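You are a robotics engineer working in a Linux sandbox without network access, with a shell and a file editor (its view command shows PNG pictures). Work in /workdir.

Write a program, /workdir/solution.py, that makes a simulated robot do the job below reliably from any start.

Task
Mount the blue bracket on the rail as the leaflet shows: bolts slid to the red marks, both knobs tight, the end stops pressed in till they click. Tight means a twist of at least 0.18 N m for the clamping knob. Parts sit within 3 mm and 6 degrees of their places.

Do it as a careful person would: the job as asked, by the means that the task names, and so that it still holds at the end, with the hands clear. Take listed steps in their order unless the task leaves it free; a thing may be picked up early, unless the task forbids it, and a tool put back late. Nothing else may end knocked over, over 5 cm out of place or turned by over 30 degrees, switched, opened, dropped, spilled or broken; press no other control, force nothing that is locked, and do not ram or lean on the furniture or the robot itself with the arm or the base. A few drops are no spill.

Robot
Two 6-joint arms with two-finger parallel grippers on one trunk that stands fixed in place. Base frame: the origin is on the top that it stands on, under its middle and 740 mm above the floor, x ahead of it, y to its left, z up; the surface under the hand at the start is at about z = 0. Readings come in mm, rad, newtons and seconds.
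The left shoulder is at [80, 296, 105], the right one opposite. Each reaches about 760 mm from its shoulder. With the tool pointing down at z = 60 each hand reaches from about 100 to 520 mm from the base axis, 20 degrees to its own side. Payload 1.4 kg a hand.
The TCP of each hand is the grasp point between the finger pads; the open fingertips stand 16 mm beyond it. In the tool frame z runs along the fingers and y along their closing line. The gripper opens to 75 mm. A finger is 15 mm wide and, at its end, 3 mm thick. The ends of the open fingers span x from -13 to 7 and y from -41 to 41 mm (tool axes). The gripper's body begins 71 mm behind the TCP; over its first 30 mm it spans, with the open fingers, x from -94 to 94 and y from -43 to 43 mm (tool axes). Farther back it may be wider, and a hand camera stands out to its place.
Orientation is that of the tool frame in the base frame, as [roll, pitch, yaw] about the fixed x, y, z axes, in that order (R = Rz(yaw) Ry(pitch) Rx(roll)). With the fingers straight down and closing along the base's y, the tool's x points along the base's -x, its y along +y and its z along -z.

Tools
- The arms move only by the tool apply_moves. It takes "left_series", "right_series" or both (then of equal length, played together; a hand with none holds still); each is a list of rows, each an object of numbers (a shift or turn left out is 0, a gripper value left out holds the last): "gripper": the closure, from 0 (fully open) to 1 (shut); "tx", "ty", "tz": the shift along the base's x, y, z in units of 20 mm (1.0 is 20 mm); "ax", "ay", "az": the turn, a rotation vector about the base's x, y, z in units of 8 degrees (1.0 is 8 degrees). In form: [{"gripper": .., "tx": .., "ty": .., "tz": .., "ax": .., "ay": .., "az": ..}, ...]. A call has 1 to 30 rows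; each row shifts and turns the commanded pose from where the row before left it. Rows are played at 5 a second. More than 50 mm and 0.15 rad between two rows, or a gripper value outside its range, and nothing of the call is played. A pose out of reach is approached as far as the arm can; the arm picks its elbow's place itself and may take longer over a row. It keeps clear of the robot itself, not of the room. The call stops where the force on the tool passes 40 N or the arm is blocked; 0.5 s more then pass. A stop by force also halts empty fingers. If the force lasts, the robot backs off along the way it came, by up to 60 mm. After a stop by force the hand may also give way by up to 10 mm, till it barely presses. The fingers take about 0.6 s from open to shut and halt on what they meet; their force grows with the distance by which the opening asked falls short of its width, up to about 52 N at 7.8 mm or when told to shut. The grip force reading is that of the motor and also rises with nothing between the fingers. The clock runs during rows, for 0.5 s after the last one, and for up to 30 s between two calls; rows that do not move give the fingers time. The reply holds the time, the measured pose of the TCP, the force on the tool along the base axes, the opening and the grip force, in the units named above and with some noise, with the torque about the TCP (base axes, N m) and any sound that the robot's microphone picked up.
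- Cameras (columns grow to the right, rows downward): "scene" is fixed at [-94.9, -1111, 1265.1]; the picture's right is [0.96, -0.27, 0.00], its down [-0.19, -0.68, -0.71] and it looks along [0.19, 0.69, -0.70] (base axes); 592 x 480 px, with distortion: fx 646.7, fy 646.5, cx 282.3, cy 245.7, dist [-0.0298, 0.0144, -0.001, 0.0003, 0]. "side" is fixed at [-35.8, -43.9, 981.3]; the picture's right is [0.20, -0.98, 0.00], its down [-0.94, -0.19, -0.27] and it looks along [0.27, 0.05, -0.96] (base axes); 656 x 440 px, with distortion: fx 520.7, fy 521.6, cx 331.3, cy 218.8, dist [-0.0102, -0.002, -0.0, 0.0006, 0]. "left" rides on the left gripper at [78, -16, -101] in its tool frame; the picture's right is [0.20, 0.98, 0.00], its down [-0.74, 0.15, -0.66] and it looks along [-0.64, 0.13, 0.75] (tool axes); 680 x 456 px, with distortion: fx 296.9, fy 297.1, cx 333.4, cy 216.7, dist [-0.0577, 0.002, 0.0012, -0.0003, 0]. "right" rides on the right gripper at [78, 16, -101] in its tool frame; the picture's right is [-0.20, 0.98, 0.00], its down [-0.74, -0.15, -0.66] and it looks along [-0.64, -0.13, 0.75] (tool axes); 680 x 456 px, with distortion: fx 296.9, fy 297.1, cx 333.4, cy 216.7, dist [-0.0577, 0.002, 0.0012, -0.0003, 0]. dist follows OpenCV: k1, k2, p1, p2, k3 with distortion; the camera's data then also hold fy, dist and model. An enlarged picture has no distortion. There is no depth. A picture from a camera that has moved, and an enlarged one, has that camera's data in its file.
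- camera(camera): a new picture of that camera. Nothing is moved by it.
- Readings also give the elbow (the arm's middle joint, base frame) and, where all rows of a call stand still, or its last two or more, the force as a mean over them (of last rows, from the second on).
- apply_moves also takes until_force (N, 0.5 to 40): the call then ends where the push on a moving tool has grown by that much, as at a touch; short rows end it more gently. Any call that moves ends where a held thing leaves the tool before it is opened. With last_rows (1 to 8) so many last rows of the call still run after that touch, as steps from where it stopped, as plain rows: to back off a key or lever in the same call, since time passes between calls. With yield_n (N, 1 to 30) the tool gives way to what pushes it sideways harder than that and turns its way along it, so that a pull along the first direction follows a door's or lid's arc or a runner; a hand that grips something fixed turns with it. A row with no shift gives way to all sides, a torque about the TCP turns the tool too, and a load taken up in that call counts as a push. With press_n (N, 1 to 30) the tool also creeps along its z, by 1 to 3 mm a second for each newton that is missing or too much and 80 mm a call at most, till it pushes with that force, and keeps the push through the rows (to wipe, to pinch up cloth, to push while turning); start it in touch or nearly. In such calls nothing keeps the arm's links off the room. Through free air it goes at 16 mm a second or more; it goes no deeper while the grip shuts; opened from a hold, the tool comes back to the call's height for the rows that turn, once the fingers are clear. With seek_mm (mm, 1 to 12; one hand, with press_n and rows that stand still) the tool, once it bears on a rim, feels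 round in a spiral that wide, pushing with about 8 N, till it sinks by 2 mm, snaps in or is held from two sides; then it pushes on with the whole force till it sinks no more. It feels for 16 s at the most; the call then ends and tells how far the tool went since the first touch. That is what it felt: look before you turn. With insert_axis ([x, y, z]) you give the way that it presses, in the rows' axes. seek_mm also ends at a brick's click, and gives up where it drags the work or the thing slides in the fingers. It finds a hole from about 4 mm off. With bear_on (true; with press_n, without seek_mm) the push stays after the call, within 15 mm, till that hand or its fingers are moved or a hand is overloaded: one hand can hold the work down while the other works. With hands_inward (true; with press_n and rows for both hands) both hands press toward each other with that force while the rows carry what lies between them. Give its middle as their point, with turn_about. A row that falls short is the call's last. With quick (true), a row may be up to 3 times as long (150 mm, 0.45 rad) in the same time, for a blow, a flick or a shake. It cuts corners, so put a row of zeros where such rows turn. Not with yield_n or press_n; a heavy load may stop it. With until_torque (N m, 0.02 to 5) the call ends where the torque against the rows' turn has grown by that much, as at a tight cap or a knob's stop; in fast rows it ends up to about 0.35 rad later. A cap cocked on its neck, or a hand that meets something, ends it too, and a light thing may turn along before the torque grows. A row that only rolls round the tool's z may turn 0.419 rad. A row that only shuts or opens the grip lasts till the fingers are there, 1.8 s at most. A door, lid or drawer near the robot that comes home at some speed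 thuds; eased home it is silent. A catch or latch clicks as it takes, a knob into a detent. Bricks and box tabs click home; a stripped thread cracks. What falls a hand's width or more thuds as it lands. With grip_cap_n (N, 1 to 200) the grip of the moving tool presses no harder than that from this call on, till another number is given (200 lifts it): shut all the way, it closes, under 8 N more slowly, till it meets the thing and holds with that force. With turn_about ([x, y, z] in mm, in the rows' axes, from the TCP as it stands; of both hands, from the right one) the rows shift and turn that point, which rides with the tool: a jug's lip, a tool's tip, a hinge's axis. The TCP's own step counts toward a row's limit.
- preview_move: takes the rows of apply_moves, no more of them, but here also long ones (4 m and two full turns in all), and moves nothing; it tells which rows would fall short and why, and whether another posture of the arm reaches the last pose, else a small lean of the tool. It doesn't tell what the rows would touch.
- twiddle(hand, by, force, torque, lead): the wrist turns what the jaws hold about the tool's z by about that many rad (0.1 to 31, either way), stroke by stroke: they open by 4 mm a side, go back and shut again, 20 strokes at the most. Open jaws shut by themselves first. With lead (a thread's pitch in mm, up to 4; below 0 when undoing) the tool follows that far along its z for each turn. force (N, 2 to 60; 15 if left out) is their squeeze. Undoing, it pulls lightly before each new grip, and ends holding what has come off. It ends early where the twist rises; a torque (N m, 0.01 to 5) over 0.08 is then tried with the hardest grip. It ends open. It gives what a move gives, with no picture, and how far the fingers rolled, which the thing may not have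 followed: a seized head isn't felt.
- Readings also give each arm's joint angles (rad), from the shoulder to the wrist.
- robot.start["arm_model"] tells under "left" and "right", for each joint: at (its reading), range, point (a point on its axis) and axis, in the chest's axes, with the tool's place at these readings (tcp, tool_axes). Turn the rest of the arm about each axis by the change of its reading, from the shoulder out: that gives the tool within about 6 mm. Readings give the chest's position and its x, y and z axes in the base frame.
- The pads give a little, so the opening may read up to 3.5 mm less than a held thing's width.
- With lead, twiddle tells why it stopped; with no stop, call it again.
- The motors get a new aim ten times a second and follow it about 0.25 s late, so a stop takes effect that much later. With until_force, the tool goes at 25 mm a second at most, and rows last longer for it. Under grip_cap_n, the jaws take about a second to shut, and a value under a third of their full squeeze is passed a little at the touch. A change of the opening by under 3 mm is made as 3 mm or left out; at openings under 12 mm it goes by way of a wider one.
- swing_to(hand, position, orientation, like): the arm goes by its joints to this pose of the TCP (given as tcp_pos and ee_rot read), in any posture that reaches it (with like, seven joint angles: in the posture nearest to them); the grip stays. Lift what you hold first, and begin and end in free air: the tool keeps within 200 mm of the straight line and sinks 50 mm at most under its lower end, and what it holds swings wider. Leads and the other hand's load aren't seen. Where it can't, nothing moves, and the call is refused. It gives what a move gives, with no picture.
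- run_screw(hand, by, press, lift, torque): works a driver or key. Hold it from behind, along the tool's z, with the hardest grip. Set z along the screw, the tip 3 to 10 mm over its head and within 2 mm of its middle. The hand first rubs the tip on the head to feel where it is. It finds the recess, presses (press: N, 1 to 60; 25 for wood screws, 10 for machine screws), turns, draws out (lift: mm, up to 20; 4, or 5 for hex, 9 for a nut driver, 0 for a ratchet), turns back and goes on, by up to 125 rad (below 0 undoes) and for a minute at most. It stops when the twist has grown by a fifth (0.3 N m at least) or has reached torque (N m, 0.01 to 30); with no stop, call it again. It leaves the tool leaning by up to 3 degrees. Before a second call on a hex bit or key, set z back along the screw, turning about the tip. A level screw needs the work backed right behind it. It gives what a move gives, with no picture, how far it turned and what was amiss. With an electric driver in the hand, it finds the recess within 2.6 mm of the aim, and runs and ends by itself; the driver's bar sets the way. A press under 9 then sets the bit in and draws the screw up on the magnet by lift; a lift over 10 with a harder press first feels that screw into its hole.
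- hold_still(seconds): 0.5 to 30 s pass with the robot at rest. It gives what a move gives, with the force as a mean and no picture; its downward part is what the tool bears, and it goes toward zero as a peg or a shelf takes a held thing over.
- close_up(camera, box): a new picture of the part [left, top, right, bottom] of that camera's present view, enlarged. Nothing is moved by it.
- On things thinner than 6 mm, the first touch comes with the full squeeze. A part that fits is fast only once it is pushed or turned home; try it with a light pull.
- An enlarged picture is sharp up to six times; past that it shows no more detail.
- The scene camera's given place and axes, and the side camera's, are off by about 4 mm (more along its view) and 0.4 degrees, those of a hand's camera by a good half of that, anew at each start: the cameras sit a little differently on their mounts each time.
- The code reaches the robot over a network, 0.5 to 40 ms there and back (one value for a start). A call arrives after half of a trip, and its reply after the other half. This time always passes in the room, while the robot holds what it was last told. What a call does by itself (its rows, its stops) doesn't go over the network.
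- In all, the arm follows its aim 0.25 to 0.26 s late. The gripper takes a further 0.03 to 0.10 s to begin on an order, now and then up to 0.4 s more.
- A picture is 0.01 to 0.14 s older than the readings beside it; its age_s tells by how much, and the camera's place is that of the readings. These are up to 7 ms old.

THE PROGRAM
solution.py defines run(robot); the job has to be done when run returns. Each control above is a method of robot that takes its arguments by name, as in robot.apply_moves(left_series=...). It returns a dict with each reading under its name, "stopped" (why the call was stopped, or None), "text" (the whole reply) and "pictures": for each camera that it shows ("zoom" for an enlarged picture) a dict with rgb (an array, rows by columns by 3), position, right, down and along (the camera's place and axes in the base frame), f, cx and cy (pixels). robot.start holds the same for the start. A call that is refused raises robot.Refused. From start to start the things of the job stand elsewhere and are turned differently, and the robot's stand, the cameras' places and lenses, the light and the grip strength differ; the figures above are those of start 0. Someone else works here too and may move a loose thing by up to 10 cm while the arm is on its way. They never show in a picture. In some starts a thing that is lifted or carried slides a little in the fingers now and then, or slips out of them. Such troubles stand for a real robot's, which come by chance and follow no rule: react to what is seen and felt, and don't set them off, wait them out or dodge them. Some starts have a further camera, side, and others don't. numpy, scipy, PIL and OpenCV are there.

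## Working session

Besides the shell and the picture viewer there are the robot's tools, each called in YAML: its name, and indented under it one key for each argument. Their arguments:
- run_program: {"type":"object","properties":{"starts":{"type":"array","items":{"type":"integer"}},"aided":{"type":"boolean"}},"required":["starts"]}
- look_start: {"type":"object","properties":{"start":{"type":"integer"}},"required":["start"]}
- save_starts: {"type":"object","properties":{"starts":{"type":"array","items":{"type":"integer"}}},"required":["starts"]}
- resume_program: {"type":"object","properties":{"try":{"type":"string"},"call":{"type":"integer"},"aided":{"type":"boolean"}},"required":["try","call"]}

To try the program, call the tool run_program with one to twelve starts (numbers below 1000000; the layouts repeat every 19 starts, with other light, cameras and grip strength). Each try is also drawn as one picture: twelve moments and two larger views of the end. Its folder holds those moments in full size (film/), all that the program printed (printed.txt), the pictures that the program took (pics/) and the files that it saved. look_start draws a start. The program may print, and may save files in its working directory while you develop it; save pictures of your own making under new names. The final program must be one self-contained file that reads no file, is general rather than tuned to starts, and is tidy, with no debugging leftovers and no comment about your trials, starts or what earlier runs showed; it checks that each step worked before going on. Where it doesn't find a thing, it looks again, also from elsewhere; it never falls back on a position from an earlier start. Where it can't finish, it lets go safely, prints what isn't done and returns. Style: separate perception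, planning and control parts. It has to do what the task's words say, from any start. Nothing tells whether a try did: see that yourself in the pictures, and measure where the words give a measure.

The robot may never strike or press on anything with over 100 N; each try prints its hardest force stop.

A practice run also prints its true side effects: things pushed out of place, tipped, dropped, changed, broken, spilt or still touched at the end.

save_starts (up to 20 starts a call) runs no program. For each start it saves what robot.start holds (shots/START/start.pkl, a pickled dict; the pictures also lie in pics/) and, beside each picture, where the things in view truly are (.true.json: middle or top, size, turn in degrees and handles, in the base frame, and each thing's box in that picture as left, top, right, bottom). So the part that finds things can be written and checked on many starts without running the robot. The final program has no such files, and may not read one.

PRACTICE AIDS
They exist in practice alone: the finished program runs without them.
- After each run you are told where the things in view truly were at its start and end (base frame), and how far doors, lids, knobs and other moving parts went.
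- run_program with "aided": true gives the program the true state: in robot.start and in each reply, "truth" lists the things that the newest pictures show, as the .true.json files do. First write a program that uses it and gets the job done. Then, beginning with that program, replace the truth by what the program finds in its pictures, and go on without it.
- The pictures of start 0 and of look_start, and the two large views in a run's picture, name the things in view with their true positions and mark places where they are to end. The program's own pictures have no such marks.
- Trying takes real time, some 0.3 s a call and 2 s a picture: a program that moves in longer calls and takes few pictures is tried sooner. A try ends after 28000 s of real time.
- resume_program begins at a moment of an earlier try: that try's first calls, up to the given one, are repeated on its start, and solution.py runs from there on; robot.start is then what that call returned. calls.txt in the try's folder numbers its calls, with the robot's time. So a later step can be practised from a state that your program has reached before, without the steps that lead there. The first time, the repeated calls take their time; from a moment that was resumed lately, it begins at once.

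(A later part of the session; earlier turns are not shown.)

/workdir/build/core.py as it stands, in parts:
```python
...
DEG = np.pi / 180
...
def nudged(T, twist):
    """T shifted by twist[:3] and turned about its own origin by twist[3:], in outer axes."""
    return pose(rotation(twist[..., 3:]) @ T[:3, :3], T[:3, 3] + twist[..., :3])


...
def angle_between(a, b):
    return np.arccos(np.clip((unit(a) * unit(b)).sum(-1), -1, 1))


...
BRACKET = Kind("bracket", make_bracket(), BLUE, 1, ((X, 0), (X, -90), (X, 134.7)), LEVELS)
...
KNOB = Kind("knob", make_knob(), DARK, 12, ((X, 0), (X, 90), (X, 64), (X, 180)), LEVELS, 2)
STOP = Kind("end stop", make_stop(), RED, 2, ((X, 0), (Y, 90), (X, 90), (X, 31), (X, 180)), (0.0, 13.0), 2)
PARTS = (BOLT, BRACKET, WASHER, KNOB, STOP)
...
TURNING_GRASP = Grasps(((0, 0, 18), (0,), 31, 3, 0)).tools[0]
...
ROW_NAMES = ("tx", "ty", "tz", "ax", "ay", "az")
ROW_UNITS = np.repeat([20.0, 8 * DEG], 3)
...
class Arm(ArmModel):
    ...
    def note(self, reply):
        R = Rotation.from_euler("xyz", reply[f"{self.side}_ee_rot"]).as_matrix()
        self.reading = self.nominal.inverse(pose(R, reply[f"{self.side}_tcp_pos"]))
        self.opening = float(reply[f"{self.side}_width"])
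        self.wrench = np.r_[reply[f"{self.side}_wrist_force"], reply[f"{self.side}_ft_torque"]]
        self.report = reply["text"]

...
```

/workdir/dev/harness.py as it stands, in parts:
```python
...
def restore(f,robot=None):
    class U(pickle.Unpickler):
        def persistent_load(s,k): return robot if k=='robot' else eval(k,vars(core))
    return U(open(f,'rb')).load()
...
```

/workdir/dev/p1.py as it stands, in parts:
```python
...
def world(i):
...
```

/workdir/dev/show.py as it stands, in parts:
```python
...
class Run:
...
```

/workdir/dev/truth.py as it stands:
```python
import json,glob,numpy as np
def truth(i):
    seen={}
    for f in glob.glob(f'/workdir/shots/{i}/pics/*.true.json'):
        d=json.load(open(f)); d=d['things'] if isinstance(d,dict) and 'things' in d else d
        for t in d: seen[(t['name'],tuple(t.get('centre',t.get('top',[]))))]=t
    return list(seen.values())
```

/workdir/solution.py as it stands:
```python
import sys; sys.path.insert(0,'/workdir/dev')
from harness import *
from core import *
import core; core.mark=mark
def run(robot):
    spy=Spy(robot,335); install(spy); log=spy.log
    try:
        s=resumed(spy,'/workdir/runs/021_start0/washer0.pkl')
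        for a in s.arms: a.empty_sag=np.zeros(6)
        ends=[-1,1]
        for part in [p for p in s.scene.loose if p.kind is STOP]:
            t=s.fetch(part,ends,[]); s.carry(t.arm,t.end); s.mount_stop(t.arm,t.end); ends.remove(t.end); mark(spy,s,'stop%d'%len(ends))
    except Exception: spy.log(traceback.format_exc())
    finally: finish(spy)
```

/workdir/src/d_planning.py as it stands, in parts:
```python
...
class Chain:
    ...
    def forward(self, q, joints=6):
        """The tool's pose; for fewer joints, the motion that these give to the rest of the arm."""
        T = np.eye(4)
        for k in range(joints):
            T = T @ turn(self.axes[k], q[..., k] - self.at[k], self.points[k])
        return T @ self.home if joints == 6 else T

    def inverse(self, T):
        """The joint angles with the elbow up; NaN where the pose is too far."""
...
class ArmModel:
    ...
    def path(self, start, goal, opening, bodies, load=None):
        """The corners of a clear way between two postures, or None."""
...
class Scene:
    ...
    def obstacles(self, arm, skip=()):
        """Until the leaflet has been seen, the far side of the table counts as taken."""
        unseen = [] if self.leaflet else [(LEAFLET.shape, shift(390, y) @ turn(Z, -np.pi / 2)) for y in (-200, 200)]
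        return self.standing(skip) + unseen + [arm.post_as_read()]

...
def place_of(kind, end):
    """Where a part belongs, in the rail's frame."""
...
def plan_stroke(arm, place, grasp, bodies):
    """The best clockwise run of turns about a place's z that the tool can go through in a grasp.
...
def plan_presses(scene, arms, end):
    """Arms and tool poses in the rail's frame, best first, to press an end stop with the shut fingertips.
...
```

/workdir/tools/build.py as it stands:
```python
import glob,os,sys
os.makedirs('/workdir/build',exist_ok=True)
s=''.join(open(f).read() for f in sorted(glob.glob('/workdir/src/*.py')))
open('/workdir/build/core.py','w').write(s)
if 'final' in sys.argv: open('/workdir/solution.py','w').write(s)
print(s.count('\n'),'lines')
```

```bash
cd /workdir && cut -c1-210 runs/023_start0/dev.log | sed -n '1,75p'; echo ...; tail -32 runs/023_start0/dev.log | cut -c1-210
```

```text
[378 678s/5]     sight RAIL pic 378 sup 0.52 col 0.79 strain 0.1 score 0.84 [198.6  46.   27.2] tilt 0.1 0.0s
[379 678s/6]     sight BOLT pic 379 sup 0.56 col 0.00 strain 0.5 score 0.56 [160.1  47.1  57.6] tilt 0.1 0.0s
[379 678s/6] mounted bolt 1 [ 0.5 -0.4 -0.   1.6  1.3 13.5]
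[379 678s/6] stroke 1.8858527426824638 [-350. -380. -410. -440. -470. -500.]
[381 680s/11]     sight KNOB pic 381 sup 0.45 col 0.68 strain 0.1 score 0.73 [159.6  47.8 111. ] tilt 0.1 0.1s
[381 680s/11] held [-0.2 -0.1  0.1  0.2 -4.1 -1.3]
[382 680s/11]     sight RAIL pic 382 sup 0.57 col 0.81 strain 0.3 score 0.90 [198.1  45.3  26.9] tilt 0.2 0.0s
[382 680s/11] aim [  0.1  -0.8 -21.8  11.7  -4.5 -10.4]
[384 685s/19]     reach [1.44, -0.44, 1.25] [-10.8  -8.5  -2.7  14.4  -6.6  -6. ]
[385 688s/23]     reach [-0.21, 0.77, 0.54] [-10.4  -7.4  -5.4  16.   -7.1  -8. ]
[386 691s/27]     reach [-0.52, -0.33, -0.18] [-10.2  -7.3  -5.1  16.5  -7.6  -7.2]
[387 693s/31]     reach [-0.31, -0.43, -0.33] [-10.1  -8.7  -2.8  14.9  -8.   -7. ]
[388 693s/32]     sight KNOB pic 388 sup 0.46 col 0.61 strain 0.1 score 0.70 [159.5  46.4  88.9] tilt 0.7 0.0s
[388 693s/32] held [ 0.2  0.  -0.1 -0.1  4.3  3.6]
[389 693s/33]     sight RAIL pic 389 sup 0.62 col 0.81 strain 0.0 score 0.94 [197.8  45.6  27.1] tilt 0.0 0.1s
[389 693s/33] aim [-0.2  0.7  0.4  2.8  2.1  3.4]
[390 696s/36]     reach [0.41, -0.53, -0.82] [-10.9  -9.6   0.3  12.8  -8.   -7.5]
[391 699s/41]     reach [-0.65, 0.39, 0.63] [-10.1  -8.2  -3.1  15.4  -8.6  -5.6]
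[392 702s/46]     reach [0.38, -0.72, 0.4] [-10.4 -10.3  -0.8  14.3  -7.4  -5.5]
[393 704s/50]     reach [0.47, 0.58, 1.18] [-10.3  -9.9  -4.1  16.   -6.   -5.6]
[394 707s/54]     reach [-0.66, -0.32, -0.38] [-9.2 -9.9 -3.4 16.1 -5.2 -4.3]
[395 710s/58]     reach [-0.23, -0.72, 0.48] [ -9.1 -11.6  -2.   16.4  -5.1  -5.5]
[396 710s/59]     sight KNOB pic 396 sup 0.46 col 0.61 strain 0.0 score 0.70 [159.1  46.4  89.8] tilt 0.9 0.1s
[396 710s/59] held [-0.   0.  -0.   1.1 -0.2  0.2]
[397 710s/60]     sight RAIL pic 397 sup 0.59 col 0.81 strain 0.0 score 0.92 [197.7  45.7  27.1] tilt 0.0 0.1s
[397 710s/60] aim [ 0.1  0.9 -0.5 -1.2  0.3 -2.4]
[398 713s/64]     reach [0.42, -0.14, 1.1] [-10.3 -11.2  -5.   19.6  -6.3  -6.6]
[399 716s/68]     reach [-1.03, -0.54, -0.98] [ -9.5 -14.1   1.3  15.2  -7.8  -5.4]
[400 718s/72]     reach [-0.13, 0.26, 0.56] [ -9.3 -15.8   2.7  13.2  -7.8  -3.9]
[401 718s/72]     sight KNOB pic 401 sup 0.46 col 0.61 strain 0.0 score 0.70 [159.2  47.6  89.9] tilt 1.0 0.0s
[401 718s/72] held [ 0.1  0.  -0.1 -1.2  2.   0.6]
[402 718s/73]     sight RAIL pic 402 sup 0.46 col 0.81 strain 0.2 score 0.78 [198.1  46.4  27.5] tilt 0.0 0.1s
[402 718s/73] aim [ 0.3  0.2 -0.3 -2.9  1.8  6.7]
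[403 721s/78] lowered [38.4  0.6 71.2]
[408 732s/100]     sight RAIL pic 408 sup 0.60 col 0.81 strain 0.7 score 0.92 [199.1  45.5  27.1] tilt 0.2 0.0s
[409 732s/101]     sight KNOB pic 409 sup 0.39 col 0.00 strain 4.2 score 0.37 [160.2  46.9  83.3] tilt 1.0 0.1s
[409 732s/101] mounted knob 1 [  0.8  -0.3   8.8   7.6  17.1 190.8]
[409 732s/101] MARK on call 409
[409 732s/101] strokes [(np.float64(6.0), array([-220., -250.])), (np.float64(2.1477990248816674), array([ -40.,  -70., -100., -130.]))]
[412 739s/108]     sight RAIL pic 412 sup 0.60 col 0.81 strain 0.3 score 0.93 [197.7  45.2  26.7] tilt 0.1 0.0s
[413 739s/108]     sight KNOB pic 413 sup 0.47 col 0.89 strain 2.1 score 0.81 [160.   46.   82.8] tilt 0.8 0.1s
[413 739s/108] mounted knob 1 [ -0.4   0.1   8.6  -3.3  16.5 190.7]
[413 739s/108] regrasp [ -1.1   2.9 -29.5  -4.8  -3.4   5.9]
[414 742s/111]     reach [1.67, -3.79, 5.22] [ -7.9 -10.3  -4.1  15.   -3.9  -2.4]
[415 745s/113]     reach [-1.03, -0.72, 1.69] [ -7.2 -15.6  -2.3  16.2  -6.2  -1.7]
[416 748s/115]     reach [0.38, -0.86, 0.34] [ -7.  -18.    0.8  14.6  -3.9  -0.8]
[418 752s/120]     reach [0.07, -0.38, -1.1] [ -7.8 -20.5   6.6   9.7  -5.4  -2.1]
[419 752s/120]     sight RAIL pic 419 sup 0.63 col 0.82 strain 0.2 score 0.96 [197.4  45.8  27. ] tilt 0.2 0.1s
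[420 752s/121]     sight KNOB pic 420 sup 0.46 col 0.81 strain 0.8 score 0.78 [159.7  46.5  82.8] tilt 1.0 0.1s
[420 752s/121] mounted knob 1 [ -0.3  -0.    8.4 -12.   16.1 191.2]
[420 752s/121] regrasp [-0.4  0.9  1.1 -3.6 -1.7  0.2]
[422 755s/128]   turn 1 [36.71, 0.63, 69.91] 70.8 lag 20 [-0.7 -5.2  0.3] [-0.02, 0.06, 0.06] 30.5 [0. 0. 0. 0.]
[423 757s/132]   turn 2 [37.25, 0.65, 69.63] 70.7 lag 32 [-1.2 -5.6 -0.7] [0.04, -0.01, 0.08] 30.5 [0.  0.6 0.  0. ]
[424 759s/135]   turn 3 [36.12, -0.24, 69.13] 70.5 lag 34 [2.4 6.  3.8] [-0.06, 0.1, 0.07] 30.5 [0.  0.6 0.4 0. ]
[428 764s/143]     sight RAIL pic 428 sup 0.63 col 0.82 strain 0.2 score 0.96 [198.   45.7  26.8] tilt 0.2 0.1s
[429 764s/144]     sight KNOB pic 429 sup 0.45 col 0.82 strain 0.8 score 0.78 [159.9  46.3  82.6] tilt 1.1 0.1s
[429 764s/144] mounted knob 1 [  0.1   0.    8.3 -19.   10.5 215.3]
[429 764s/144] regrasp [ 0.2 -0.4  3.7  2.8  1.6  2.5]
[430 768s/147]     reach [-0.52, -0.63, -0.47] [ -7.8 -22.2   9.8   8.2  -6.4  -2.4]
[431 768s/148]     sight RAIL pic 431 sup 0.64 col 0.83 strain 0.1 score 0.97 [197.4  46.2  26.8] tilt 0.1 0.1s
[432 768s/148]     sight KNOB pic 432 sup 0.47 col 0.82 strain 0.5 score 0.80 [159.1  46.7  82.5] tilt 1.2 0.1s
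[432 768s/148] mounted knob 1 [  0.3  -0.    8.3 -22.5   4.3 218.5]
[432 768s/148] regrasp [-0.4  1.   0.4  0.5 -2.9 -0.8]
[434 771s/155]   turn 1 [37.18, 1.12, 70.41] 70.7 lag 30 [-1.9 -4.5 -0.4] [-0.04, 0.07, 0.07] 30.7 [0.  0.6 0.4 0.9]
[435 773s/159]   turn 2 [37.96, 0.94, 70.15] 70.5 lag 33 [-1.4 -4.7 -0.1] [0.0, 0.02, 0.03] 30.7 [0.  1.1 0.4 0.9]
[436 774s/162]   turn 3 [36.89, -0.17, 69.93] 70.4 lag 32 [0.6 5.3 2.7] [0.0, 0.09, 0.06] 30.7 [0.  1.1 0.4 0.9]
[440 780s/170]     sight RAIL pic 440 sup 0.63 col 0.83 strain 0.1 score 0.96 [197.7  46.   26.7] tilt 0.1 0.1s
[441 780s/171]     sight KNOB pic 441 sup 0.47 col 0.84 strain 0.8 score 0.80 [159.5  46.4  82.3] tilt 1.3 0.1s
[441 780s/171] mounted knob 1 [  0.4   0.1   8.2 -22.5  -4.5 249.9]
[441 780s/171] regrasp [-0.1 -0.4  3.2  0.3  1.9  0.2]
[442 784s/174]     reach [0.06, -0.65, -1.52] [ -6.9 -23.4  16.2   3.5  -3.8  -2.1]
[443 784s/174]     sight RAIL pic 443 sup 0.62 col 0.82 strain 0.2 score 0.95 [197.4  45.5  26.8] tilt 0.2 0.1s
[444 784s/175]     sight KNOB pic 444 sup 0.47 col 0.86 strain 0.7 score 0.81 [159.2  46.   82.4] tilt 1.3 0.1s
[444 784s/175] mounted knob 1 [  0.4   0.2   8.3 -20.  -12.3 264.9]
[444 784s/175] regrasp [-0.4  0.2  1.7 -0.2  3.1 -0.2]
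...
[675 1093s/715]     sight KNOB pic 675 sup 0.43 col 0.88 strain 0.1 score 0.78 [157.7  45.8  76.3] tilt 1.7 0.1s
[675 1093s/715] mounted knob 1 [  2.1   0.6   2.1 -17.2 -22.2 987.9]
[675 1093s/715] regrasp [ 0.1 -0.3  1.   0.5 -0.3 -0.6]
[677 1097s/721]   turn 1 [39.25, -0.01, 63.71] 64.4 lag 28 [-2.2 -6.1  0.1] [0.01, -0.03, 0.05] 30.6 [ 0.  -2.6 -1.4  1.8]
[678 1098s/724]   turn 2 [38.41, 0.1, 63.71] 64.3 lag 30 [-3.3 -5.3  0.1] [0.05, 0.07, 0.06] 30.6 [ 0.  -3.  -1.4  1.8]
[679 1100s/728]   turn 3 [38.39, -0.43, 63.74] 64.2 lag 32 [2.2 3.3 3.3] [0.07, 0.08, 0.09] 30.6 [ 0.  -3.  -1.6  1.8]
[683 1106s/734]     sight RAIL pic 683 sup 0.63 col 0.83 strain 0.1 score 0.96 [197.5  46.   26.9] tilt 0.1 0.1s
[684 1106s/735]     sight KNOB pic 684 sup 0.43 col 0.88 strain 0.3 score 0.78 [157.2  46.   76.1] tilt 1.5 0.1s
[684 1106s/735] mounted knob 1 [   2.6    0.7    1.9  -17.5  -19.9 1034.7]
[684 1106s/735] regrasp [-1.9 -0.   3.1  3.  -1.   5.2]
[685 1109s/737]     reach [-0.51, -0.14, -1.36] [-10.  -23.3  32.8 -15.4  -7.3  -9.5]
[686 1109s/738]     sight RAIL pic 686 sup 0.63 col 0.81 strain 0.3 score 0.96 [197.7  45.5  26.6] tilt 0.2 0.1s
[687 1109s/739]     sight KNOB pic 687 sup 0.43 col 0.88 strain 0.2 score 0.78 [157.6  45.7  76.2] tilt 1.6 0.1s
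[687 1109s/739] mounted knob 1 [   2.5    0.7    2.1  -20.6  -18.4 1033.8]
[687 1109s/739] regrasp [ 0.9 -0.2  1.5 -2.2  3.   1.5]
[689 1112s/743]   ! apply_moves stopped in row 4 (right hand): the torque grew by the amount asked; the commanded pose is now the measured one stopped in row 4 (right hand): the torque grew by the amount asked;
[689 1112s/743]   turn 1 [40.39, -0.22, 63.33] 64.5 lag 290 [-1.2  0.   1.2] [0.09, -0.16, -0.08] 30.2 [ 0.  -3.  -1.6  1.6]
[689 1112s/743] MARK seated call 689
[690 1113s/745] cmd 20 got -3 [41.8 -0.7 63.6] [ 0.4 -2.1 -3.6] [-0.05, 0.05, 0.07] [ -2.4 -19.   20.3 -21.9   6.3  27. ]
[691 1114s/747] cmd 40 got 17 [41.1 -0.4 63.2] [-1.4 -6.6 -0.7] [0.02, -0.07, 0.05] [-13.9  -6.    7.4 -25.4 -21.1  30.7]
[692 1115s/749] cmd 60 got 30 [41.  -0.4 63.4] [ 0.6 -1.3  0.3] [-0.06, -0.01, 0.06] [-15.  -18.6  18.7 -21.5 -22.8  35.7]
[693 1116s/751] cmd 80 got 57 [41.2 -0.8 63.3] [-0.6 -7.9 -3.5] [0.09, -0.04, 0.04] [-14.3 -14.7   2.1 -35.  -20.8  30.1]
[694 1117s/753] cmd 100 got 75 [41.1 -0.5 63.3] [ 0.4 -0.9 -0.7] [-0.01, 0.0, 0.06] [-15.5 -27.8  31.3 -32.2 -23.7  30.9]
[695 1118s/755] cmd 120 got 96 [41.2 -0.4 63.3] [ 0.1 -0.3  0.5] [-0.02, 0.01, 0.09] [-14.4 -25.8  28.8 -30.2 -21.6  31.2]
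[696 1118s/757] cmd 140 got 110 [41.  -0.3 63.3] [ 0.3  0.  -0.3] [-0.06, -0.09, 0.07] [-14.7 -24.   26.1 -28.3 -22.   35.9]
[697 1119s/759] cmd 160 got 131 [41.  -0.3 63.3] [ 0.7 -1.1  0.2] [-0.02, 0.06, 0.06] [-15.7 -20.8  21.6 -24.  -24.2  34. ]
[698 1120s/761] cmd 180 got 152 [41.  -0.2 63.3] [-0.5 -1.4 -0.8] [-0.05, -0.03, 0.07] [-15.  -19.5  19.9 -22.8 -22.9  33.8]
[699 1121s/763] cmd 200 got 175 [41.2 -0.5 63.2] [-1.7 -6.8  0.7] [0.02, -0.05, 0.07] [-14.8  -8.8  12.5 -29.5 -22.   30.9]
[700 1122s/765] cmd 220 got 196 [41.1 -0.3 63.3] [ 0.3 -1.8 -0.1] [-0.03, 0.04, 0.09] [-14.9 -23.6  25.9 -27.4 -22.9  29.9]
[701 1123s/766] cmd 240 got 210 [41.  -0.3 63.4] [ 0.5 -0.8  0.7] [-0.06, -0.06, 0.09] [-14.2 -21.6  23.3 -25.7 -20.8  36.7]
[702 1124s/768] cmd 260 got 230 [40.9 -0.2 63.3] [-1.3 -3.2  0.1] [-0.07, 0.04, 0.1] [-14.9 -18.9  19.  -22.  -22.6  36.2]
[703 1125s/770] cmd 280 got 255 [41.2 -0.7 63.2] [-1.1 -8.9 -2.4] [0.12, -0.11, 0.1] [-13.4 -15.4   4.5 -36.8 -18.6  32.3]
```

```bash
cd /workdir && cut -c1-200 runs/024_start0/dev.log | head -60; echo; cut -c1-230 runs/025_start0/dev.log | sed -n '20,80p'
```

```text
[690 1113s/3] cmd 70 got 50 [41.6 -1.3 63.1] [0.22, -0.06, 0.06] [ -7.5  -0.6   4.8 -34.7   8.3  25.9] 30.2
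[691 1114s/5] cmd 140 got 111 [41.  -0.4 63.4] [-0.06, -0.02, 0.1] [-15.5 -26.8  29.5 -30.3 -23.4  35. ] 30.2
[692 1115s/8] cmd 210 got 179 [40.9 -0.4 63.5] [-0.08, -0.07, 0.09] [-14.3 -19.4   2.9 -21.7 -20.8  37.7] 30.2
[693 1116s/10] cmd 280 got 255 [41.1 -0.8 63.2] [0.12, -0.02, 0.1] [-15.1  -0.4   5.  -36.  -22.1  30.6] 30.2
[694 1116s/13] cmd 350 got 322 [41.1 -0.4 63.4] [0.06, 0.06, 0.09] [-16.1 -25.5  27.9 -28.  -23.7  32.9] 30.2
[695 1118s/15] cmd 420 got 386 [40.8 -0.2 63.3] [0.0, -0.03, 0.09] [-16.  -19.2  18.9 -20.7 -24.1  39.4] 30.2
[696 1118s/18] cmd 490 got 463 [41.1 -0.9 63.2] [0.09, -0.01, 0.09] [-16.   -1.    6.3 -36.3 -22.9  32.3] 30.2
[697 1119s/20] cmd 560 got 527 [40.9 -0.4 63.3] [-0.05, 0.0, 0.05] [-15.9 -30.1  34.5 -33.2 -22.7  38.6] 30.2
[698 1120s/23] cmd 630 got 600 [40.9 -0.2 63.3] [0.0, 0.0, 0.09] [-15.7 -24.8  27.1 -26.7 -23.2  35.1] 30.2
[699 1121s/25] cmd 700 got 671 [41.  -0.3 63.3] [-0.02, 0.01, 0.03] [-14.9 -24.1  26.7 -25.8 -21.   35.1] 30.2
[700 1122s/27] cmd 770 got 740 [40.7 -0.  63.4] [-0.06, 0.05, 0.1] [-14.5 -20.3  21.6 -21.9 -22.   36.7] 30.2
[701 1123s/29] cmd 840 got 806 [40.8 -0.1 63.5] [-0.21, 0.06, 0.1] [-14.5 -19.6  21.1 -21.1 -20.7  40.8] 30.2
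[702 1124s/32] cmd 910 got 877 [40.7 -0.1 63.5] [-0.18, 0.04, 0.1] [-14.1 -20.3  22.2 -21.6 -20.3  40.3] 30.2
[703 1125s/34] cmd 980 got 948 [40.7 -0.2 63.5] [-0.11, 0.04, 0.09] [-14.4 -20.5  22.6 -21.2 -21.   39.1] 30.2
[704 1126s/37] cmd 1050 got 1021 [40.9 -0.5 63.3] [0.01, 0.08, 0.1] [-14.1 -23.7  26.5 -23.5 -19.6  35.5] 30.2
[705 1127s/39] cmd 1120 got 1086 [40.7 -0.6 63.2] [0.0, 0.03, 0.09] [-14.3 -26.6  30.7 -26.5 -19.7  40.5] 30.2
[706 1128s/42] cmd 1190 got 1156 [40.8 -0.6 63.2] [0.06, -0.02, 0.13] [-13.7 -29.4  34.7 -29.5 -18.3  41.1] 30.2
[707 1129s/45] cmd 1260 got 1222 [40.8 -0.6 63.3] [0.04, -0.01, 0.16] [-14.1 -32.6  39.6 -33.4 -17.9  44.9] 30.2
[708 1130s/47] cmd 1330 got 1292 [40.8 -0.6 63.3] [0.09, -0.03, 0.15] [-13.  -36.7  45.4 -38.1 -16.   46.2] 30.2
[712 1138s/57]     reach [0.14, 3.4, 0.51] [ -5.7  -0.3  -1.1   9.1  -2.8 -24.6]
[713 1141s/60]     reach [-1.17, 0.49, -0.66] [ -3.6  -2.1   2.9   4.8  -3.1 -24.9]
[714 1144s/62]     reach [-0.37, -0.22, -0.03] [ -2.7  -2.6   3.9   4.2  -1.7 -23.7]
[715 1144s/65]     sight RAIL pic 715 sup 0.63 col 0.83 strain 0.2 score 0.96 [197.9  45.9  26.8] tilt 0.2 0.1s
[716 1144s/66]     sight KNOB pic 716 sup 0.43 col 0.86 strain 1.0 score 0.77 [156.8  46.5  75.9] tilt 1.6 0.1s
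[716 1144s/66] mounted knob 1 [   3.5    0.3    1.6  -21.2  -18.2 1108. ]
[718 1146s/70] cmd 1362 got 1347 [40.3  1.5 63.2] [0.12, -0.04, 0.15] [ -8.2  20.5 -24.7  16.8 -16.8  28.1] 30.2
[719 1147s/73] cmd 1432 got 1415 [40.4  1.6 63.1] [0.24, -0.15, 0.21] [ -8.5  18.  -21.6  13.4 -16.5  29.8] 30.2
[720 1148s/75] cmd 1502 got 1482 [40.7  1.1 63.2] [0.26, -0.16, 0.22] [ -9.4  11.6 -12.5 -11.5 -16.1  31.7] 30.1
[721 1149s/78] cmd 1572 got 1543 [40.8  0.8 63.1] [-0.28, 0.2, 0.29] [-10.6  15.4 -17.8 -22.5 -15.8  39.8] 30.1
[722 1150s/80] cmd 1642 got 1613 [40.5  0.8 63.2] [0.05, -0.07, 0.32] [-10.7  11.  -11.7 -27.5  -2.   39.5] 30.1
[723 1151s/83] cmd 1712 got 1675 [40.9  0.7 63. ] [0.18, -0.11, 0.35] [-11.5  12.3 -13.9 -25.9 -15.7  46.8] 30.1
[724 1152s/85] cmd 1782 got 1733 [40.5  0.6 63. ] [-0.1, 0.13, 0.42] [-13.3  16.4 -20.  -20.7  -3.   57.3] 30.1
[725 1152s/88] cmd 1852 got 1796 [40.8  0.9 63.1] [-0.09, 0.06, 0.47] [-13.1  17.3 -21.   -4.1 -15.5  64.6] 30.1
[726 1154s/90] cmd 1922 got 1865 [40.6  0.5 63.1] [0.04, 0.03, 0.55] [-14.4   9.3  -9.8 -29.4  -2.8  64.2] 30.1
[727 1154s/93] cmd 1992 got 1922 [41.   0.4 63.5] [-0.07, 0.03, 0.65] [-14.4 -15.9 -18.7 -22.  -13.4  76.6] 30.1
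[728 1155s/95] cmd 2062 got 1983 [40.3  0.2 63.1] [0.08, 0.07, 0.69] [-16.5  17.  -20.3 -18.9  11.1  83.7] 30.1
[729 1156s/98] cmd 2132 got 2050 [41.2  0.5 63.2] [0.11, -0.07, 0.77] [-17.8  11.7 -12.5 -10.6 -16.3  85.3] 30.2
[730 1157s/100] cmd 2202 got 2109 [41.1  0.5 63.4] [-0.03, -0.03, 0.85] [-18.  -16.1  -1.2 -21.4 -14.5  96.4] 30.2
[731 1158s/103] cmd 2272 got 2172 [40.9  0.1 63.2] [0.1, 0.01, 0.92] [-20.5  10.9 -10.7 -26.3  -4.2 101. ] 30.2
[732 1159s/105] cmd 2342 got 2243 [41.   0.8 63.2] [-0.01, -0.06, 0.87] [-18.4 -19.2  18.8 -24.  -14.6 102.2] 30.5
[733 1160s/108] cmd 2412 got 2331 [40.5 -0.  63.4] [-0.09, 0.07, 0.71] [-17.  -18.9   2.2 -20.2  -2.7  84.9] 30.7
[734 1161s/110] cmd 2482 got 2413 [40.8 -0.2 63.2] [-0.06, -0.04, 0.59] [-13.9 -19.9  20.6 -19.7 -11.3  76.1] 30.8
[735 1162s/112] cmd 2552 got 2505 [39.6 -1.1 63.1] [-0.05, 0.12, 0.41] [-13.5 -18.8  19.4 -13.7   9.7  54.7] 30.6
[736 1163s/115] cmd 2622 got 2595 [40.4 -0.1 63.4] [-0.03, -0.07, 0.2] [ -9.7 -19.4  20.6  14.7 -13.9  38.6] 30.2
[737 1164s/117] cmd 2692 got 2647 [39.2 -1.7 63. ] [-0.05, 0.0, 0.37] [-10.6 -18.   18.4  -9.5  14.4  55.7] 30.0
[738 1165s/120] cmd 2762 got 2689 [39.4 -1.1 63.2] [-0.01, -0.04, 0.67] [-14.1 -22.2  25.   17.4  -1.5  80.3] 29.9
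[739 1166s/122] cmd 2832 got 2733 [39.4 -2.5 63.2] [-0.02, -0.08, 0.88] [-16.1 -27.4  33.5 -17.  -12.6 104.3] 30.1
[743 1174s/132]     reach [0.33, 0.55, -0.92] [ -2.9  -0.2   2.5   4.3  -1.6 -25.2]
[744 1174s/133]     sight RAIL pic 744 sup 0.63 col 0.82 strain 0.3 score 0.96 [197.2  45.6  26.7] tilt 0.2 0.1s
[745 1174s/134]     sight KNOB pic 745 sup 0.42 col 0.87 strain 1.2 score 0.76 [156.   46.2  75.8] tilt 1.7 0.1s
[745 1174s/134] mounted knob 1 [   3.6    0.3    1.7  -23.7  -19.8 1308.7]
[747 1176s/138] cmd 2803 got 2755 [39.3  0.3 62.6] [0.2, 0.0, 0.62] [ -5.5  14.5 -17.8 -22.3  17.9  63. ] 30.7
[748 1177s/140] cmd 2873 got 2812 [39.5  0.  62.7] [0.0, 0.11, 0.62] [ -9.2  18.1 -23.1  -0.4  14.1  72.2] 30.8
[749 1178s/143] cmd 2943 got 2887 [40.6  0.1 62.7] [-0.04, 0.02, 0.47] [-12.1  16.  -20.5  13.1  -0.8  64.3] 30.7
[750 1179s/145] cmd 3013 got 2973 [41.2 -0.8 62.5] [-0.16, 0.03, 0.33] [-11.4  19.8 -25.5   5.4 -12.3  49.6] 30.5
[751 1180s/147] cmd 3083 got 3046 [40.5 -0.5 62.7] [-0.07, 0.15, 0.31] [-12.4  21.  -27.2  24.4  11.   45.5] 30.1
[752 1181s/150] cmd 3153 got 3102 [41.5 -1.  62.8] [-0.11, 0.07, 0.41] [-14.5  17.3 -21.1  18.6 -14.5  57.4] 29.9
[753 1182s/153] cmd 3223 got 3135 [41.1 -1.5 62.9] [0.0, 0.03, 0.78] [-17.9  18.7 -23.2  19.1  -1.6  91. ] 29.9
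[754 1183s/155] cmd 3293 got 3189 [41.7 -2.5 62.8] [0.0, -0.01, 0.9] [-20.3  18.2 -21.8  19.9 -13.1 104.8] 30.1
[755 1184s/158] cmd 3363 got 3267 [40.9 -3.6 62.9] [-0.13, 0.11, 0.81] [-20.5  13.  -13.8  19.2  12.5  95.8] 30.4

[356 644s/55]     sight STOP pic 356 sup 0.79 col 0.99 strain 0.0 score 1.18 [120.8  47.8  70. ] tilt 0.6 0.0s
[356 644s/55] held [-0.1 -0.   0.  -1.8 -1.7 -3. ]
[357 644s/55]     sight RAIL pic 357 sup 0.73 col 0.67 strain 0.6 score 0.99 [198.4  46.   27.7] tilt 0.3 0.1s
[357 644s/55] aim [-0.4  0.6 -0.2  2.6  3.8 -2.7]
[358 647s/59]     reach [0.81, 0.79, 0.35] [-7.1 -4.  -3.6 10.2 -9.6 -4.4]
[359 650s/62]     reach [-0.52, -0.24, 0.33] [-5.8 -6.1 -1.   8.2 -8.2 -4.4]
[360 652s/65]     reach [-0.04, 0.48, -0.48] [-6.4 -5.5 -1.2  7.4 -9.7 -4.7]
[361 652s/66]     sight STOP pic 361 sup 0.78 col 0.98 strain 0.0 score 1.18 [120.4  48.9  69.2] tilt 0.7 0.0s
[361 652s/66] held [-0.  -0.   0.  -1.2  0.  -1.3]
[362 652s/67]     sight RAIL pic 362 sup 0.72 col 0.69 strain 0.6 score 0.99 [198.2  46.   27.8] tilt 0.3 0.1s
[362 652s/67] aim [-0.1 -0.4  0.6  0.2 -3.7 -1. ]
[363 655s/71] lowered [78.9  0.  53.4]
[363 655s/71] MARK stop_in call 363
[364 656s/73] press 3 [ 1.1 -0.7  2.7 -0.8 -1.8 -1.1] [0.  0.  0.  0.6 1.4 0.9] [-1.2  0.3  6.4] [-0.05, 0.05, 0.0]
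[364 656s/73]     [ 1.6  0.5 -1.1 17.8 -9.9  4.6]
[365 657s/75] press 6 [-0.   2.2  0.7  2.3 -1.4 -0.1] [ 0.   0.   0.  -1.3  2.5  0.9] [-0.4  0.6 10.3] [0.02, -0.01, -0.02]
[365 657s/75]     [ 1.2  0.9 -1.6 21.8 -9.8  2.5]
[366 658s/77] press 9 [ 0.6  2.   2.5  0.6 -1.3 -1.4] [ 0.   0.   0.  -1.8  3.6  2.1] [ 0.1 -0.7 13.2] [0.01, 0.02, 0.01]
[366 658s/77]     [ 1.4  0.9 -2.  21.8 -9.7  4.5]
[367 659s/79]   ! apply_moves None heard: snap
[367 659s/79] press 12 [ 0.9  3.2  6.5 -4.7  0.5  1. ] [0.  0.  0.  2.  3.2 1.2] [ 0.   1.7 16.6] [0.42, -0.2, 0.04]
[367 659s/79]     [ 1.2  0.9 -3.3 21.8 -7.9  2.4]
[368 660s/81] press 15 [ 0.7  4.9  4.9 -1.8  0.7  2.8] [ 0.   0.   0.   3.5  2.6 -1. ] [-0.6  0.4 17.7] [0.14, 0.0, -0.03]
[368 660s/81]     [ 1.1  1.4 -3.4 24.8 -7.9  0.3]
[369 661s/84] press 18 [ 1.6  4.5  5.8 -2.3  0.8  1.7] [ 0.   0.   0.   5.3  1.9 -2.4] [-0.1  1.4 19.1] [0.2, 0.08, -0.02]
[369 661s/84]     [ 1.4  1.4 -3.5 24.8 -7.8  2.3]
[370 662s/85]   ! apply_moves None right hand out of reach, approached as far as the arm can: row 1 (row 1: the arm would meet the robot's body; short by 4.0 mm and 0.017 rad)
[370 662s/85] Traceback (most recent call last):
  File "solution.py", line 12, in run
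    t=s.fetch(part,ends,[]); s.carry(t.arm,t.end); s.mount_stop(t.arm,t.end); ends.remove(t.end); mark(spy,s,'stop%d'%len(ends))
                                                   ~~~~~~~~~~~~^^^^^^^^^^^^^
  File "/workdir/build/core.py", line 1781, in mount_stop
    for _ in arm.press(arm.held.pose[:3, 3], np.arange(3, 37, 3)):
             ~~~~~~~~~^^^^^^^^^^^^^^^^^^^^^^^^^^^^^^^^^^^^^^^^^^^
  File "/workdir/build/core.py", line 1222, in press
    self.play(np.linspace(self.command, command, 3)[1:])
    ~~~~~~~~~^^^^^^^^^^^^^^^^^^^^^^^^^^^^^^^^^^^^^^^^^^^
  File "/workdir/build/core.py", line 1178, in play
    return self.send(rows, **until)
           ~~~~~~~~~^^^^^^^^^^^^^^^
  File "/workdir/build/core.py", line 1166, in send
    raise Trouble(f"the {self.side} arm stopped: {reply['stopped'] or 'out of reach'}")
core.Trouble: the right arm stopped: out of reach
```

```bash
cd /workdir && cat > tmp/t.py <<'E'
import sys; sys.path.insert(0,'/workdir/dev')
from show import *
r=Run('023_start0')
s=restore('/workdir/runs/022_start0/over.pkl'); a=s.arms[1]
T=a.nominal.forward(a.command)
for n,name,k,rep in r.calls:
    if name!='apply_moves' or 'right_series' not in k: continue
    for row in k['right_series']:
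        tw=np.array([row.get(x,0) for x in ROW_NAMES])*ROW_UNITS
        T=nudged(T,tw)
    a.note(rep)
    c=a.nominal.inverse(T)
    if 413<n<470 or 660<n<690: print(n,len(k['right_series']),'U' if 'until_torque' in k else 'G' if 'gripper' in k['right_series'][0] else ' ',(c-a.reading)*1000,(T-a.nominal.forward(a.reading))[:3,3],a.wrench[:3], '%.1f'%rep['clock'])
print([c for c in r.calls if c[0]==424][0][3]['text'])
E
python tmp/t.py
```

```text
414 11   [  8.8  11.4   4.5 -16.6   4.3   2.7] [-1.6  3.9 -5.1] [ 0.  -0.7 -0.1] 742.3
415 11   [  7.   16.9   1.9 -16.4   6.7   1.5] [-0.5  4.2 -6.3] [ 0.  -0.6 -0.3] 745.1
416 11   [  6.9  20.2  -3.6 -13.3   1.8  -0. ] [-1.1  4.8 -6.3] [-0.2 -3.5 -2.1] 747.8
417 6   [  5.7  22.2 -11.9  -4.9   6.5   3.4] [-0.1  4.2 -4.7] [-0.2 -2.8 -0.9] 749.5
418 11   [  8.5  22.5 -11.1  -5.9   6.5   3.2] [-1.   4.6 -5. ] [ 0.2 -2.3 -1.5] 752.2
421 1 G [  8.8  21.7 -10.   -7.1   4.7   3.4] [-1.4  4.7 -5.1] [ 0.3 -2.2  0.1] 753.5
422 6 U [ -1.5  39.1 -31.   11.4  12.2  34.3] [ 2.1  3.  -5.8] [-0.7 -5.2  0.3] 755.3
423 6 U [ -2.2  39.4 -31.3  12.2 -14.2  45.2] [-2.3  4.6 -6.5] [-1.2 -5.6 -0.7] 757.0
424 6 U [ -4.    1.7   9.4 -20.4   8.7  45.5] [ 2.   2.8 -3.7] [2.4 6.  3.8] 758.8
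425 1   [  5.2  22.6  -8.9 -10.    3.3 -16.5] [ 0.8  4.  -6.3] [-0.9  1.8  2. ] 759.5
426 1 G [  4.3  23.   -9.6  -9.6   3.  -11.4] [ 0.9  4.1 -6.3] [-0.4 -0.5 -0.2] 760.4
427 18   [  7.5  15.3 -13.4  -0.5   3.3  -0.8] [-1.3  4.  -2.1] [ 0.4  2.1 -0.4] 764.5
430 11   [  7.7  23.7 -12.8  -6.7   7.3   2.7] [-0.5  5.  -5. ] [1.  1.8 0.7] 767.5
433 1 G [  8.8  23.8 -12.9  -6.6   7.3   3.8] [-0.9  5.1 -5. ] [-0.8 -1.6  0. ] 768.8
434 6 U [ -2.2  44.3 -37.2  13.   11.5  43.2] [ 2.2  3.8 -6.2] [-1.9 -4.5 -0.4] 770.9
435 6 U [ -2.5  37.8 -27.6   6.2 -12.2  46.5] [-1.8  5.  -7. ] [-1.4 -4.7 -0.1] 772.6
436 6 U [ -2.1   2.9  10.3 -22.9  12.4  46. ] [ 2.1  3.2 -4.4] [0.6 5.3 2.7] 774.4
437 1   [  4.1  22.1  -8.7 -11.2   2.6 -15.2] [ 1.1  4.2 -6.2] [-0.8  0.1  0.2] 775.1
438 1 G [  3.9  23.4 -10.6  -9.9   4.2 -10.4] [ 1.3  4.3 -6.2] [ 0.  -1.   0.1] 776.3
439 18   [  7.2  20.6 -19.7   3.4   5.3   1.6] [-0.8  4.4 -2.2] [0.6 1.9 0.6] 780.5
442 11   [  6.6  24.  -19.2  -1.3   2.6   2. ] [-0.8  5.3 -3.8] [ 0.5 -1.8 -0.1] 783.5
445 1 G [  8.   23.8 -18.5  -1.8   2.6   2.4] [-1.3  5.4 -3.9] [-0.7 -2.2  0.2] 784.6
446 6 U [ -0.8  36.8 -33.9  11.7 -12.2  46.5] [-2.4  4.4 -5.2] [ 0.1 -4.6 -0.6] 787.2
447 6 U [ -2.3  38.5 -35.1  14.3  -0.7  34.8] [ 0.5  4.2 -5.2] [-1.9 -4.8  0. ] 789.0
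448 6 U [ -4.5   4.3   0.  -13.7   7.   45.7] [ 2.1  3.4 -2.3] [1.9 4.9 3.1] 790.7
449 1   [  3.7  24.5 -17.4  -4.6  -0.1 -19.2] [ 1.1  4.6 -4.9] [-1.5 -0.4  0.1] 791.5
450 1 G [  2.1  23.2 -15.4  -6.7  -1.9 -14.8] [ 1.2  4.7 -5. ] [-1.3 -1.1 -1.4] 792.7
451 18   [  8.   10.  -10.7  -2.8   4.7   1.2] [-1.3  3.9 -0.9] [0.1 1.5 0.3] 796.8
454 11   [ 10.   23.6 -18.3  -0.8   7.7   3. ] [-1.3  5.2 -3.6] [-0.3  0.3 -0.4] 799.9
457 1 G [  9.3  23.7 -18.5  -1.6   5.9   3.2] [-1.3  5.4 -3.7] [-0.4 -2.4  0.3] 801.0
458 6 U [ -4.2  37.7 -32.4  11.5   7.2  41.1] [ 2.   3.1 -5.2] [-0.9 -6.2 -0.1] 803.6
459 6 U [ -2.   34.3 -25.8   6.5 -13.   48. ] [-2.2  4.7 -6.2] [ 0.5 -4.5 -0.1] 805.3
460 6 U [ -3.8   1.1   8.  -20.4   6.6  47.3] [ 1.7  3.3 -3.2] [2.5 5.1 3.4] 807.1
461 1   [  4.5  24.2 -18.4  -3.8   2.  -16.4] [ 1.1  4.7 -4.6] [-1.2 -2.7  0.1] 807.8
462 1 G [  3.4  25.2 -19.8  -2.3   1.4 -11.5] [ 1.2  4.7 -4.6] [-1.2 -4.  -1. ] 808.7
463 18   [  7.6   9.  -10.3  -1.3   6.6   0.9] [-0.9  3.3 -0.5] [-0.4  2.6 -0.1] 812.9
466 11   [10.4 20.1 -7.8 -8.   8.   5.6] [-1.6  4.4 -4.9] [-0.3 -3.5 -1.6] 815.9
469 1 G [10.2 21.  -8.7 -8.   8.   5.5] [-1.5  4.6 -5. ] [0.2 1.5 1.8] 817.0
661 11   [ 11.4  22.4 -27.   10.7   8.   13.8] [-2.1  4.4 -0.9] [ 0.8 -0.6 -0.1] 1077.3
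664 1 G [ 12.   21.5 -25.9   7.7   7.1  14.3] [-2.4  4.9 -1. ] [-0.2 -2.5  0.2] 1078.5
665 6 U [ -1.7  44.2 -52.3  27.8   0.8  50.9] [-0.   4.2 -2.8] [-1.3 -4.2 -0.3] 1080.7
666 6 U [ -5.4  38.7 -44.6  25.   15.4  49.6] [ 3.3  2.8 -2.7] [-2.6 -5.7  0.4] 1082.4
667 6 U [-2.5  3.1 -3.6 -7.6  8.4 54.6] [ 1.1  3.2 -0.9] [2.1 5.9 2.6] 1084.1
668 1   [  6.5  26.1 -31.2  10.6   3.9  -7. ] [ 0.2  4.6 -2. ] [-0.5 -1.5 -0.2] 1084.9
669 1 G [  5.4  25.6 -30.6  10.    1.8  -3.2] [ 0.1  4.7 -2. ] [-1.9 -2.9 -0.7] 1086.1
670 18   [  8.9  10.3 -24.5  13.4   7.7   8.1] [-1.4  3.2  2.7] [-0.2  1.8 -0.3] 1090.2
673 11   [ 10.9  21.5 -28.7  11.6   8.4  12.3] [-1.8  4.6 -0.2] [ 0.2 -3.7 -1.9] 1093.2
676 1 G [ 11.6  21.4 -28.3  11.8   7.1  12. ] [-2.3  4.6 -0.3] [-0.3 -2.9 -0.5] 1094.5
677 6 U [ -3.7  40.5 -49.9  26.5   1.4  46.4] [ 0.9  3.8 -2. ] [-2.2 -6.1  0.1] 1096.6
678 6 U [ -4.7  37.4 -45.6  25.6  18.8  47.9] [ 3.7  2.8 -2. ] [-3.3 -5.3  0.1] 1098.3
679 6 U [ -2.1   7.8 -14.    1.5  10.3  52.6] [1.5 3.3 0.1] [2.2 3.3 3.3] 1100.0
680 1   [  5.3  21.9 -27.9   8.1   2.9 -10.3] [ 0.5  4.3 -1.3] [-0.9 -0.9  0.6] 1100.8
681 1 G [  5.5  23.3 -29.9  11.5   3.9  -5.2] [ 0.3  4.1 -1.2] [0.9 1.7 1.5] 1101.7
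682 18   [  9.3  19.8 -35.5  20.3   8.4   6.3] [-1.2  4.2  2.2] [1.  0.8 0.8] 1105.9
685 11   [  9.4  23.8 -35.6  18.    6.7   7.8] [-1.4  4.8  0.7] [-0.2 -2.4 -0.3] 1108.9
688 1 G [  9.6  23.7 -35.   18.4   6.3   8. ] [-1.6  4.6  0.6] [-0.5 -2.2 -0.6] 1110.1
689 6 U [ -29.1   71.6 -101.4   45.     2.1  281.7] [ 2.4  3.  -0.5] [-1.2  0.   1.2] 1111.8
clock: 758.8
left_tcp_pos: [153.3, 552.1, 230.4]
left_ee_rot: [3.124, 0.419, -1.88]
left_wrist_force: [-0.3, -1.1, 0.4]
left_ft_torque: [0.03, -0.03, 0.0]
left_width: 33.5
left_grip_force: 0.1
left_joint angles: [-1.199, -0.148, 0.0, 1.543, 1.33, 1.613, 0.056]
left_elbow: [52.9, 282.1, 366.1]
right_tcp_pos: [173.3, 31.3, 102.1]
right_ee_rot: [-3.094, -0.045, -2.206]
right_wrist_force: [2.4, 6.0, 3.8]
right_ft_torque: [-0.06, 0.1, 0.07]
right_width: 30.5
right_grip_force: 52.4
right_joint angles: [1.222, 0.531, 0.0, 1.251, 1.417, 1.604, 0.286]
right_elbow: [113.1, -155.9, 333.0]
right joints allow a turn about the tool's z of: [1.745, -2.443]
chest position: [0.0, 0.1, 105.2]
chest axes: [[1.0, 0.0, 0.0], [0.0, 1.0, 0.0], [0.0, 0.0, 1.0]]
```

```bash
cd /workdir && python tools/build.py && cat > tmp/t.py <<'E'
import sys; sys.path.insert(0,'/workdir/dev')
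from p1 import *
for i in range(19):
    sc,arms=world(i); t0=time.time()
    sc.loose=[]
    for k in PARTS:
        for e in ([0] if k is BRACKET else (-1,1)): sc.mounted[k,e]=place_of(k,e)
    o=[]
    for e in (-1,1):
        p=plan_presses(sc,arms,e); c=(sc.rail@place_of(STOP,e))[:2,3]
        o.append('%s n=%d '%(c,len(p))+' '.join('%s%.1f/g%.0f/l%.0f'%(a.side[0],co,g,angle_between(T[:3,2],-Z)/DEG) for co,a,T,g in p[:1]))
        st=[(plan_stroke(a,sc.rail@place_of(KNOB,e),TURNING_GRASP,sc.obstacles(a,[(KNOB,e),(STOP,1),(STOP,-1)]))) for a in arms]
        o.append('K'+'/'.join('%.1f:%d'%(c,len(an)-1) for c,an in st))
    print(i,'%.0fs'%(time.time()-t0),' | '.join(o),flush=True)
E
OMP_NUM_THREADS=1 python tmp/t.py & OMP_NUM_THREADS=1 python dev/p1.py 0 1 2 6 7 15 > tmp/l.txt; wait; cat tmp/l.txt
```

```text
1811 lines
0 1s [276.   45.6] n=128 l1.8/g40/l0 | K2.9:3/2.0:3 | [120.   48.4] n=149 l1.6/g37/l0 | K5.4:2/2.0:3
1 1s [144.1  30.6] n=158 l1.7/g30/l0 | K2.0:3/3.9:2 | [281.9 -42.6] n=126 r1.8/g40/l0 | K2.0:3/3.9:2
2 1s [156.3 -14.8] n=155 r1.7/g21/l0 | K2.0:3/5.4:2 | [311.7  -1.2] n=113 r2.2/g40/l0 | K2.0:3/2.9:3
3 1s [126.4  -5.1] n=151 r1.8/g40/l0 | K2.0:3/5.4:2 | [279.6 -34.9] n=129 r1.8/g40/l0 | K2.0:3/3.9:2
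4 1s [317.8  15.6] n=111 l2.1/g40/l0 | K2.9:3/2.0:3 | [162.2  26.4] n=153 l1.7/g27/l0 | K5.4:2/2.0:3
5 1s [140.4  24.8] n=156 l1.7/g40/l0 | K2.0:3/5.4:2 | [289.6 -20.8] n=131 r1.9/g40/l0 | K2.0:3/3.9:2
6 1s [ 334.9 -118.2] n=93 r1.8/g40/l0 | K100.2:5/2.0:3 | [201.1 -37.8] n=153 r1.7/g40/l0 | K3.9:2/2.0:3
7 1s [132.2  48.1] n=163 l1.6/g21/l0 | K2.0:3/3.9:2 | [251.8 -52.1] n=135 r1.7/g40/l0 | K2.0:3/5.4:2
8 1s [319.8  36.6] n=113 l2.0/g40/l0 | K2.9:3/2.0:3 | [164.2  47.4] n=149 l1.7/g40/l0 | K5.5:2/2.0:3
9 1s [119.2  36.4] n=151 l1.7/g34/l0 | K2.0:3/5.4:2 | [274.8  25.6] n=135 l1.9/g40/l0 | K2.0:3/3.9:2
10 1s [276.8 -32.5] n=130 r1.8/g40/l0 | K2.9:3/2.0:3 | [123.2  -5.5] n=148 r1.8/g40/l0 | K5.4:2/2.0:3
11 1s [197.3   9.1] n=152 l1.7/g40/l0 | K2.0:3/3.9:2 | [348.7  46.9] n=95 l2.2/g40/l0 | K2.0:3/6.0:1
12 1s [311.9 -54.2] n=119 r1.8/g40/l0 | K2.4:4/2.0:3 | [178.1  26.2] n=156 l1.7/g40/l0 | K3.9:2/2.0:3
13 1s [158.2  45.4] n=151 l1.7/g40/l0 | K2.0:3/5.4:2 | [313.8  34.6] n=116 l2.0/g40/l0 | K2.0:3/3.9:2
14 1s [357.  -19.6] n=91 r2.6/g40/l12 | K3.9:2/2.0:3 | [201.  -22.4] n=149 r1.7/g40/l0 | K5.4:2/2.0:3
15 1s [118.2 121.4] n=129 l1.7/g40/l0 | K2.0:3/6.9:1 | [273.8 110.6] n=118 l1.7/g40/l0 | K2.0:3/100.2:5
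16 1s [171.6  44.5] n=155 l1.6/g40/l0 | K2.0:3/3.9:2 | [302.4 -40.5] n=122 r1.9/g40/l0 | K2.0:3/3.9:2
17 1s [174.9  64.8] n=150 l1.6/g40/l0 | K2.4:4/3.9:2 | [275.1 -54.8] n=132 r1.7/g40/l0 | K2.0:3/5.4:2
18 1s [173.5 -47.8] n=161 r1.6/g40/l0 | K2.0:3/2.9:3 | [234.5  95.8] n=132 l1.6/g40/l0 | K2.0:3/2.0:3
ik [   0.1    0.3 3142.1]
[322.8 300.1 228.1] [130.3 553.3 228.1]
[ 322.9 -299.9  228.2] [130.3 -46.6 228.2]
0 2s bolt:L2 bolt:L2 brac:R2 wash:L4 wash:L4 knob:R2/8 knob:R2/8 end :R3 end :R4/8
1 26s bolt94:L17/41>(299,460,0)L2 bolt94:L19/26>(65,62,0)R2 brac10:R2 wash:L4 wash:L4 knob:R2 knob:R2 end :R3 end 71:R24>(340,-440,90)R15/37>(339,-440,0)R3
2 13s bolt:L2 bolt94:L15/41>(80,50,0)R2 brac:R2/8 wash:L4 wash:L4 knob64:L10/27>(80,49,0)R2 knob:R2 end :R3 end :R3
6 1s bolt94:NONE bolt:L3/8 brac12:R2 wash:L4 wash:R4 knob:R2 knob:R2 end :R3 end :R3
7 8s bolt107:NONE bolt:L2 brac:R2 wash:L4 wash:L4 knob:R2 knob:R2 end :R3 end :R3
15 19s bolt:L2 bolt107:NONE brac:R8>(170,-30,0)L2 wash:L4 wash:L4 knob180:L25/45>(127,-41,90)R13/45>(102,28,0)L2 knob:R4/15 end :R4/7 end :R4/7
```

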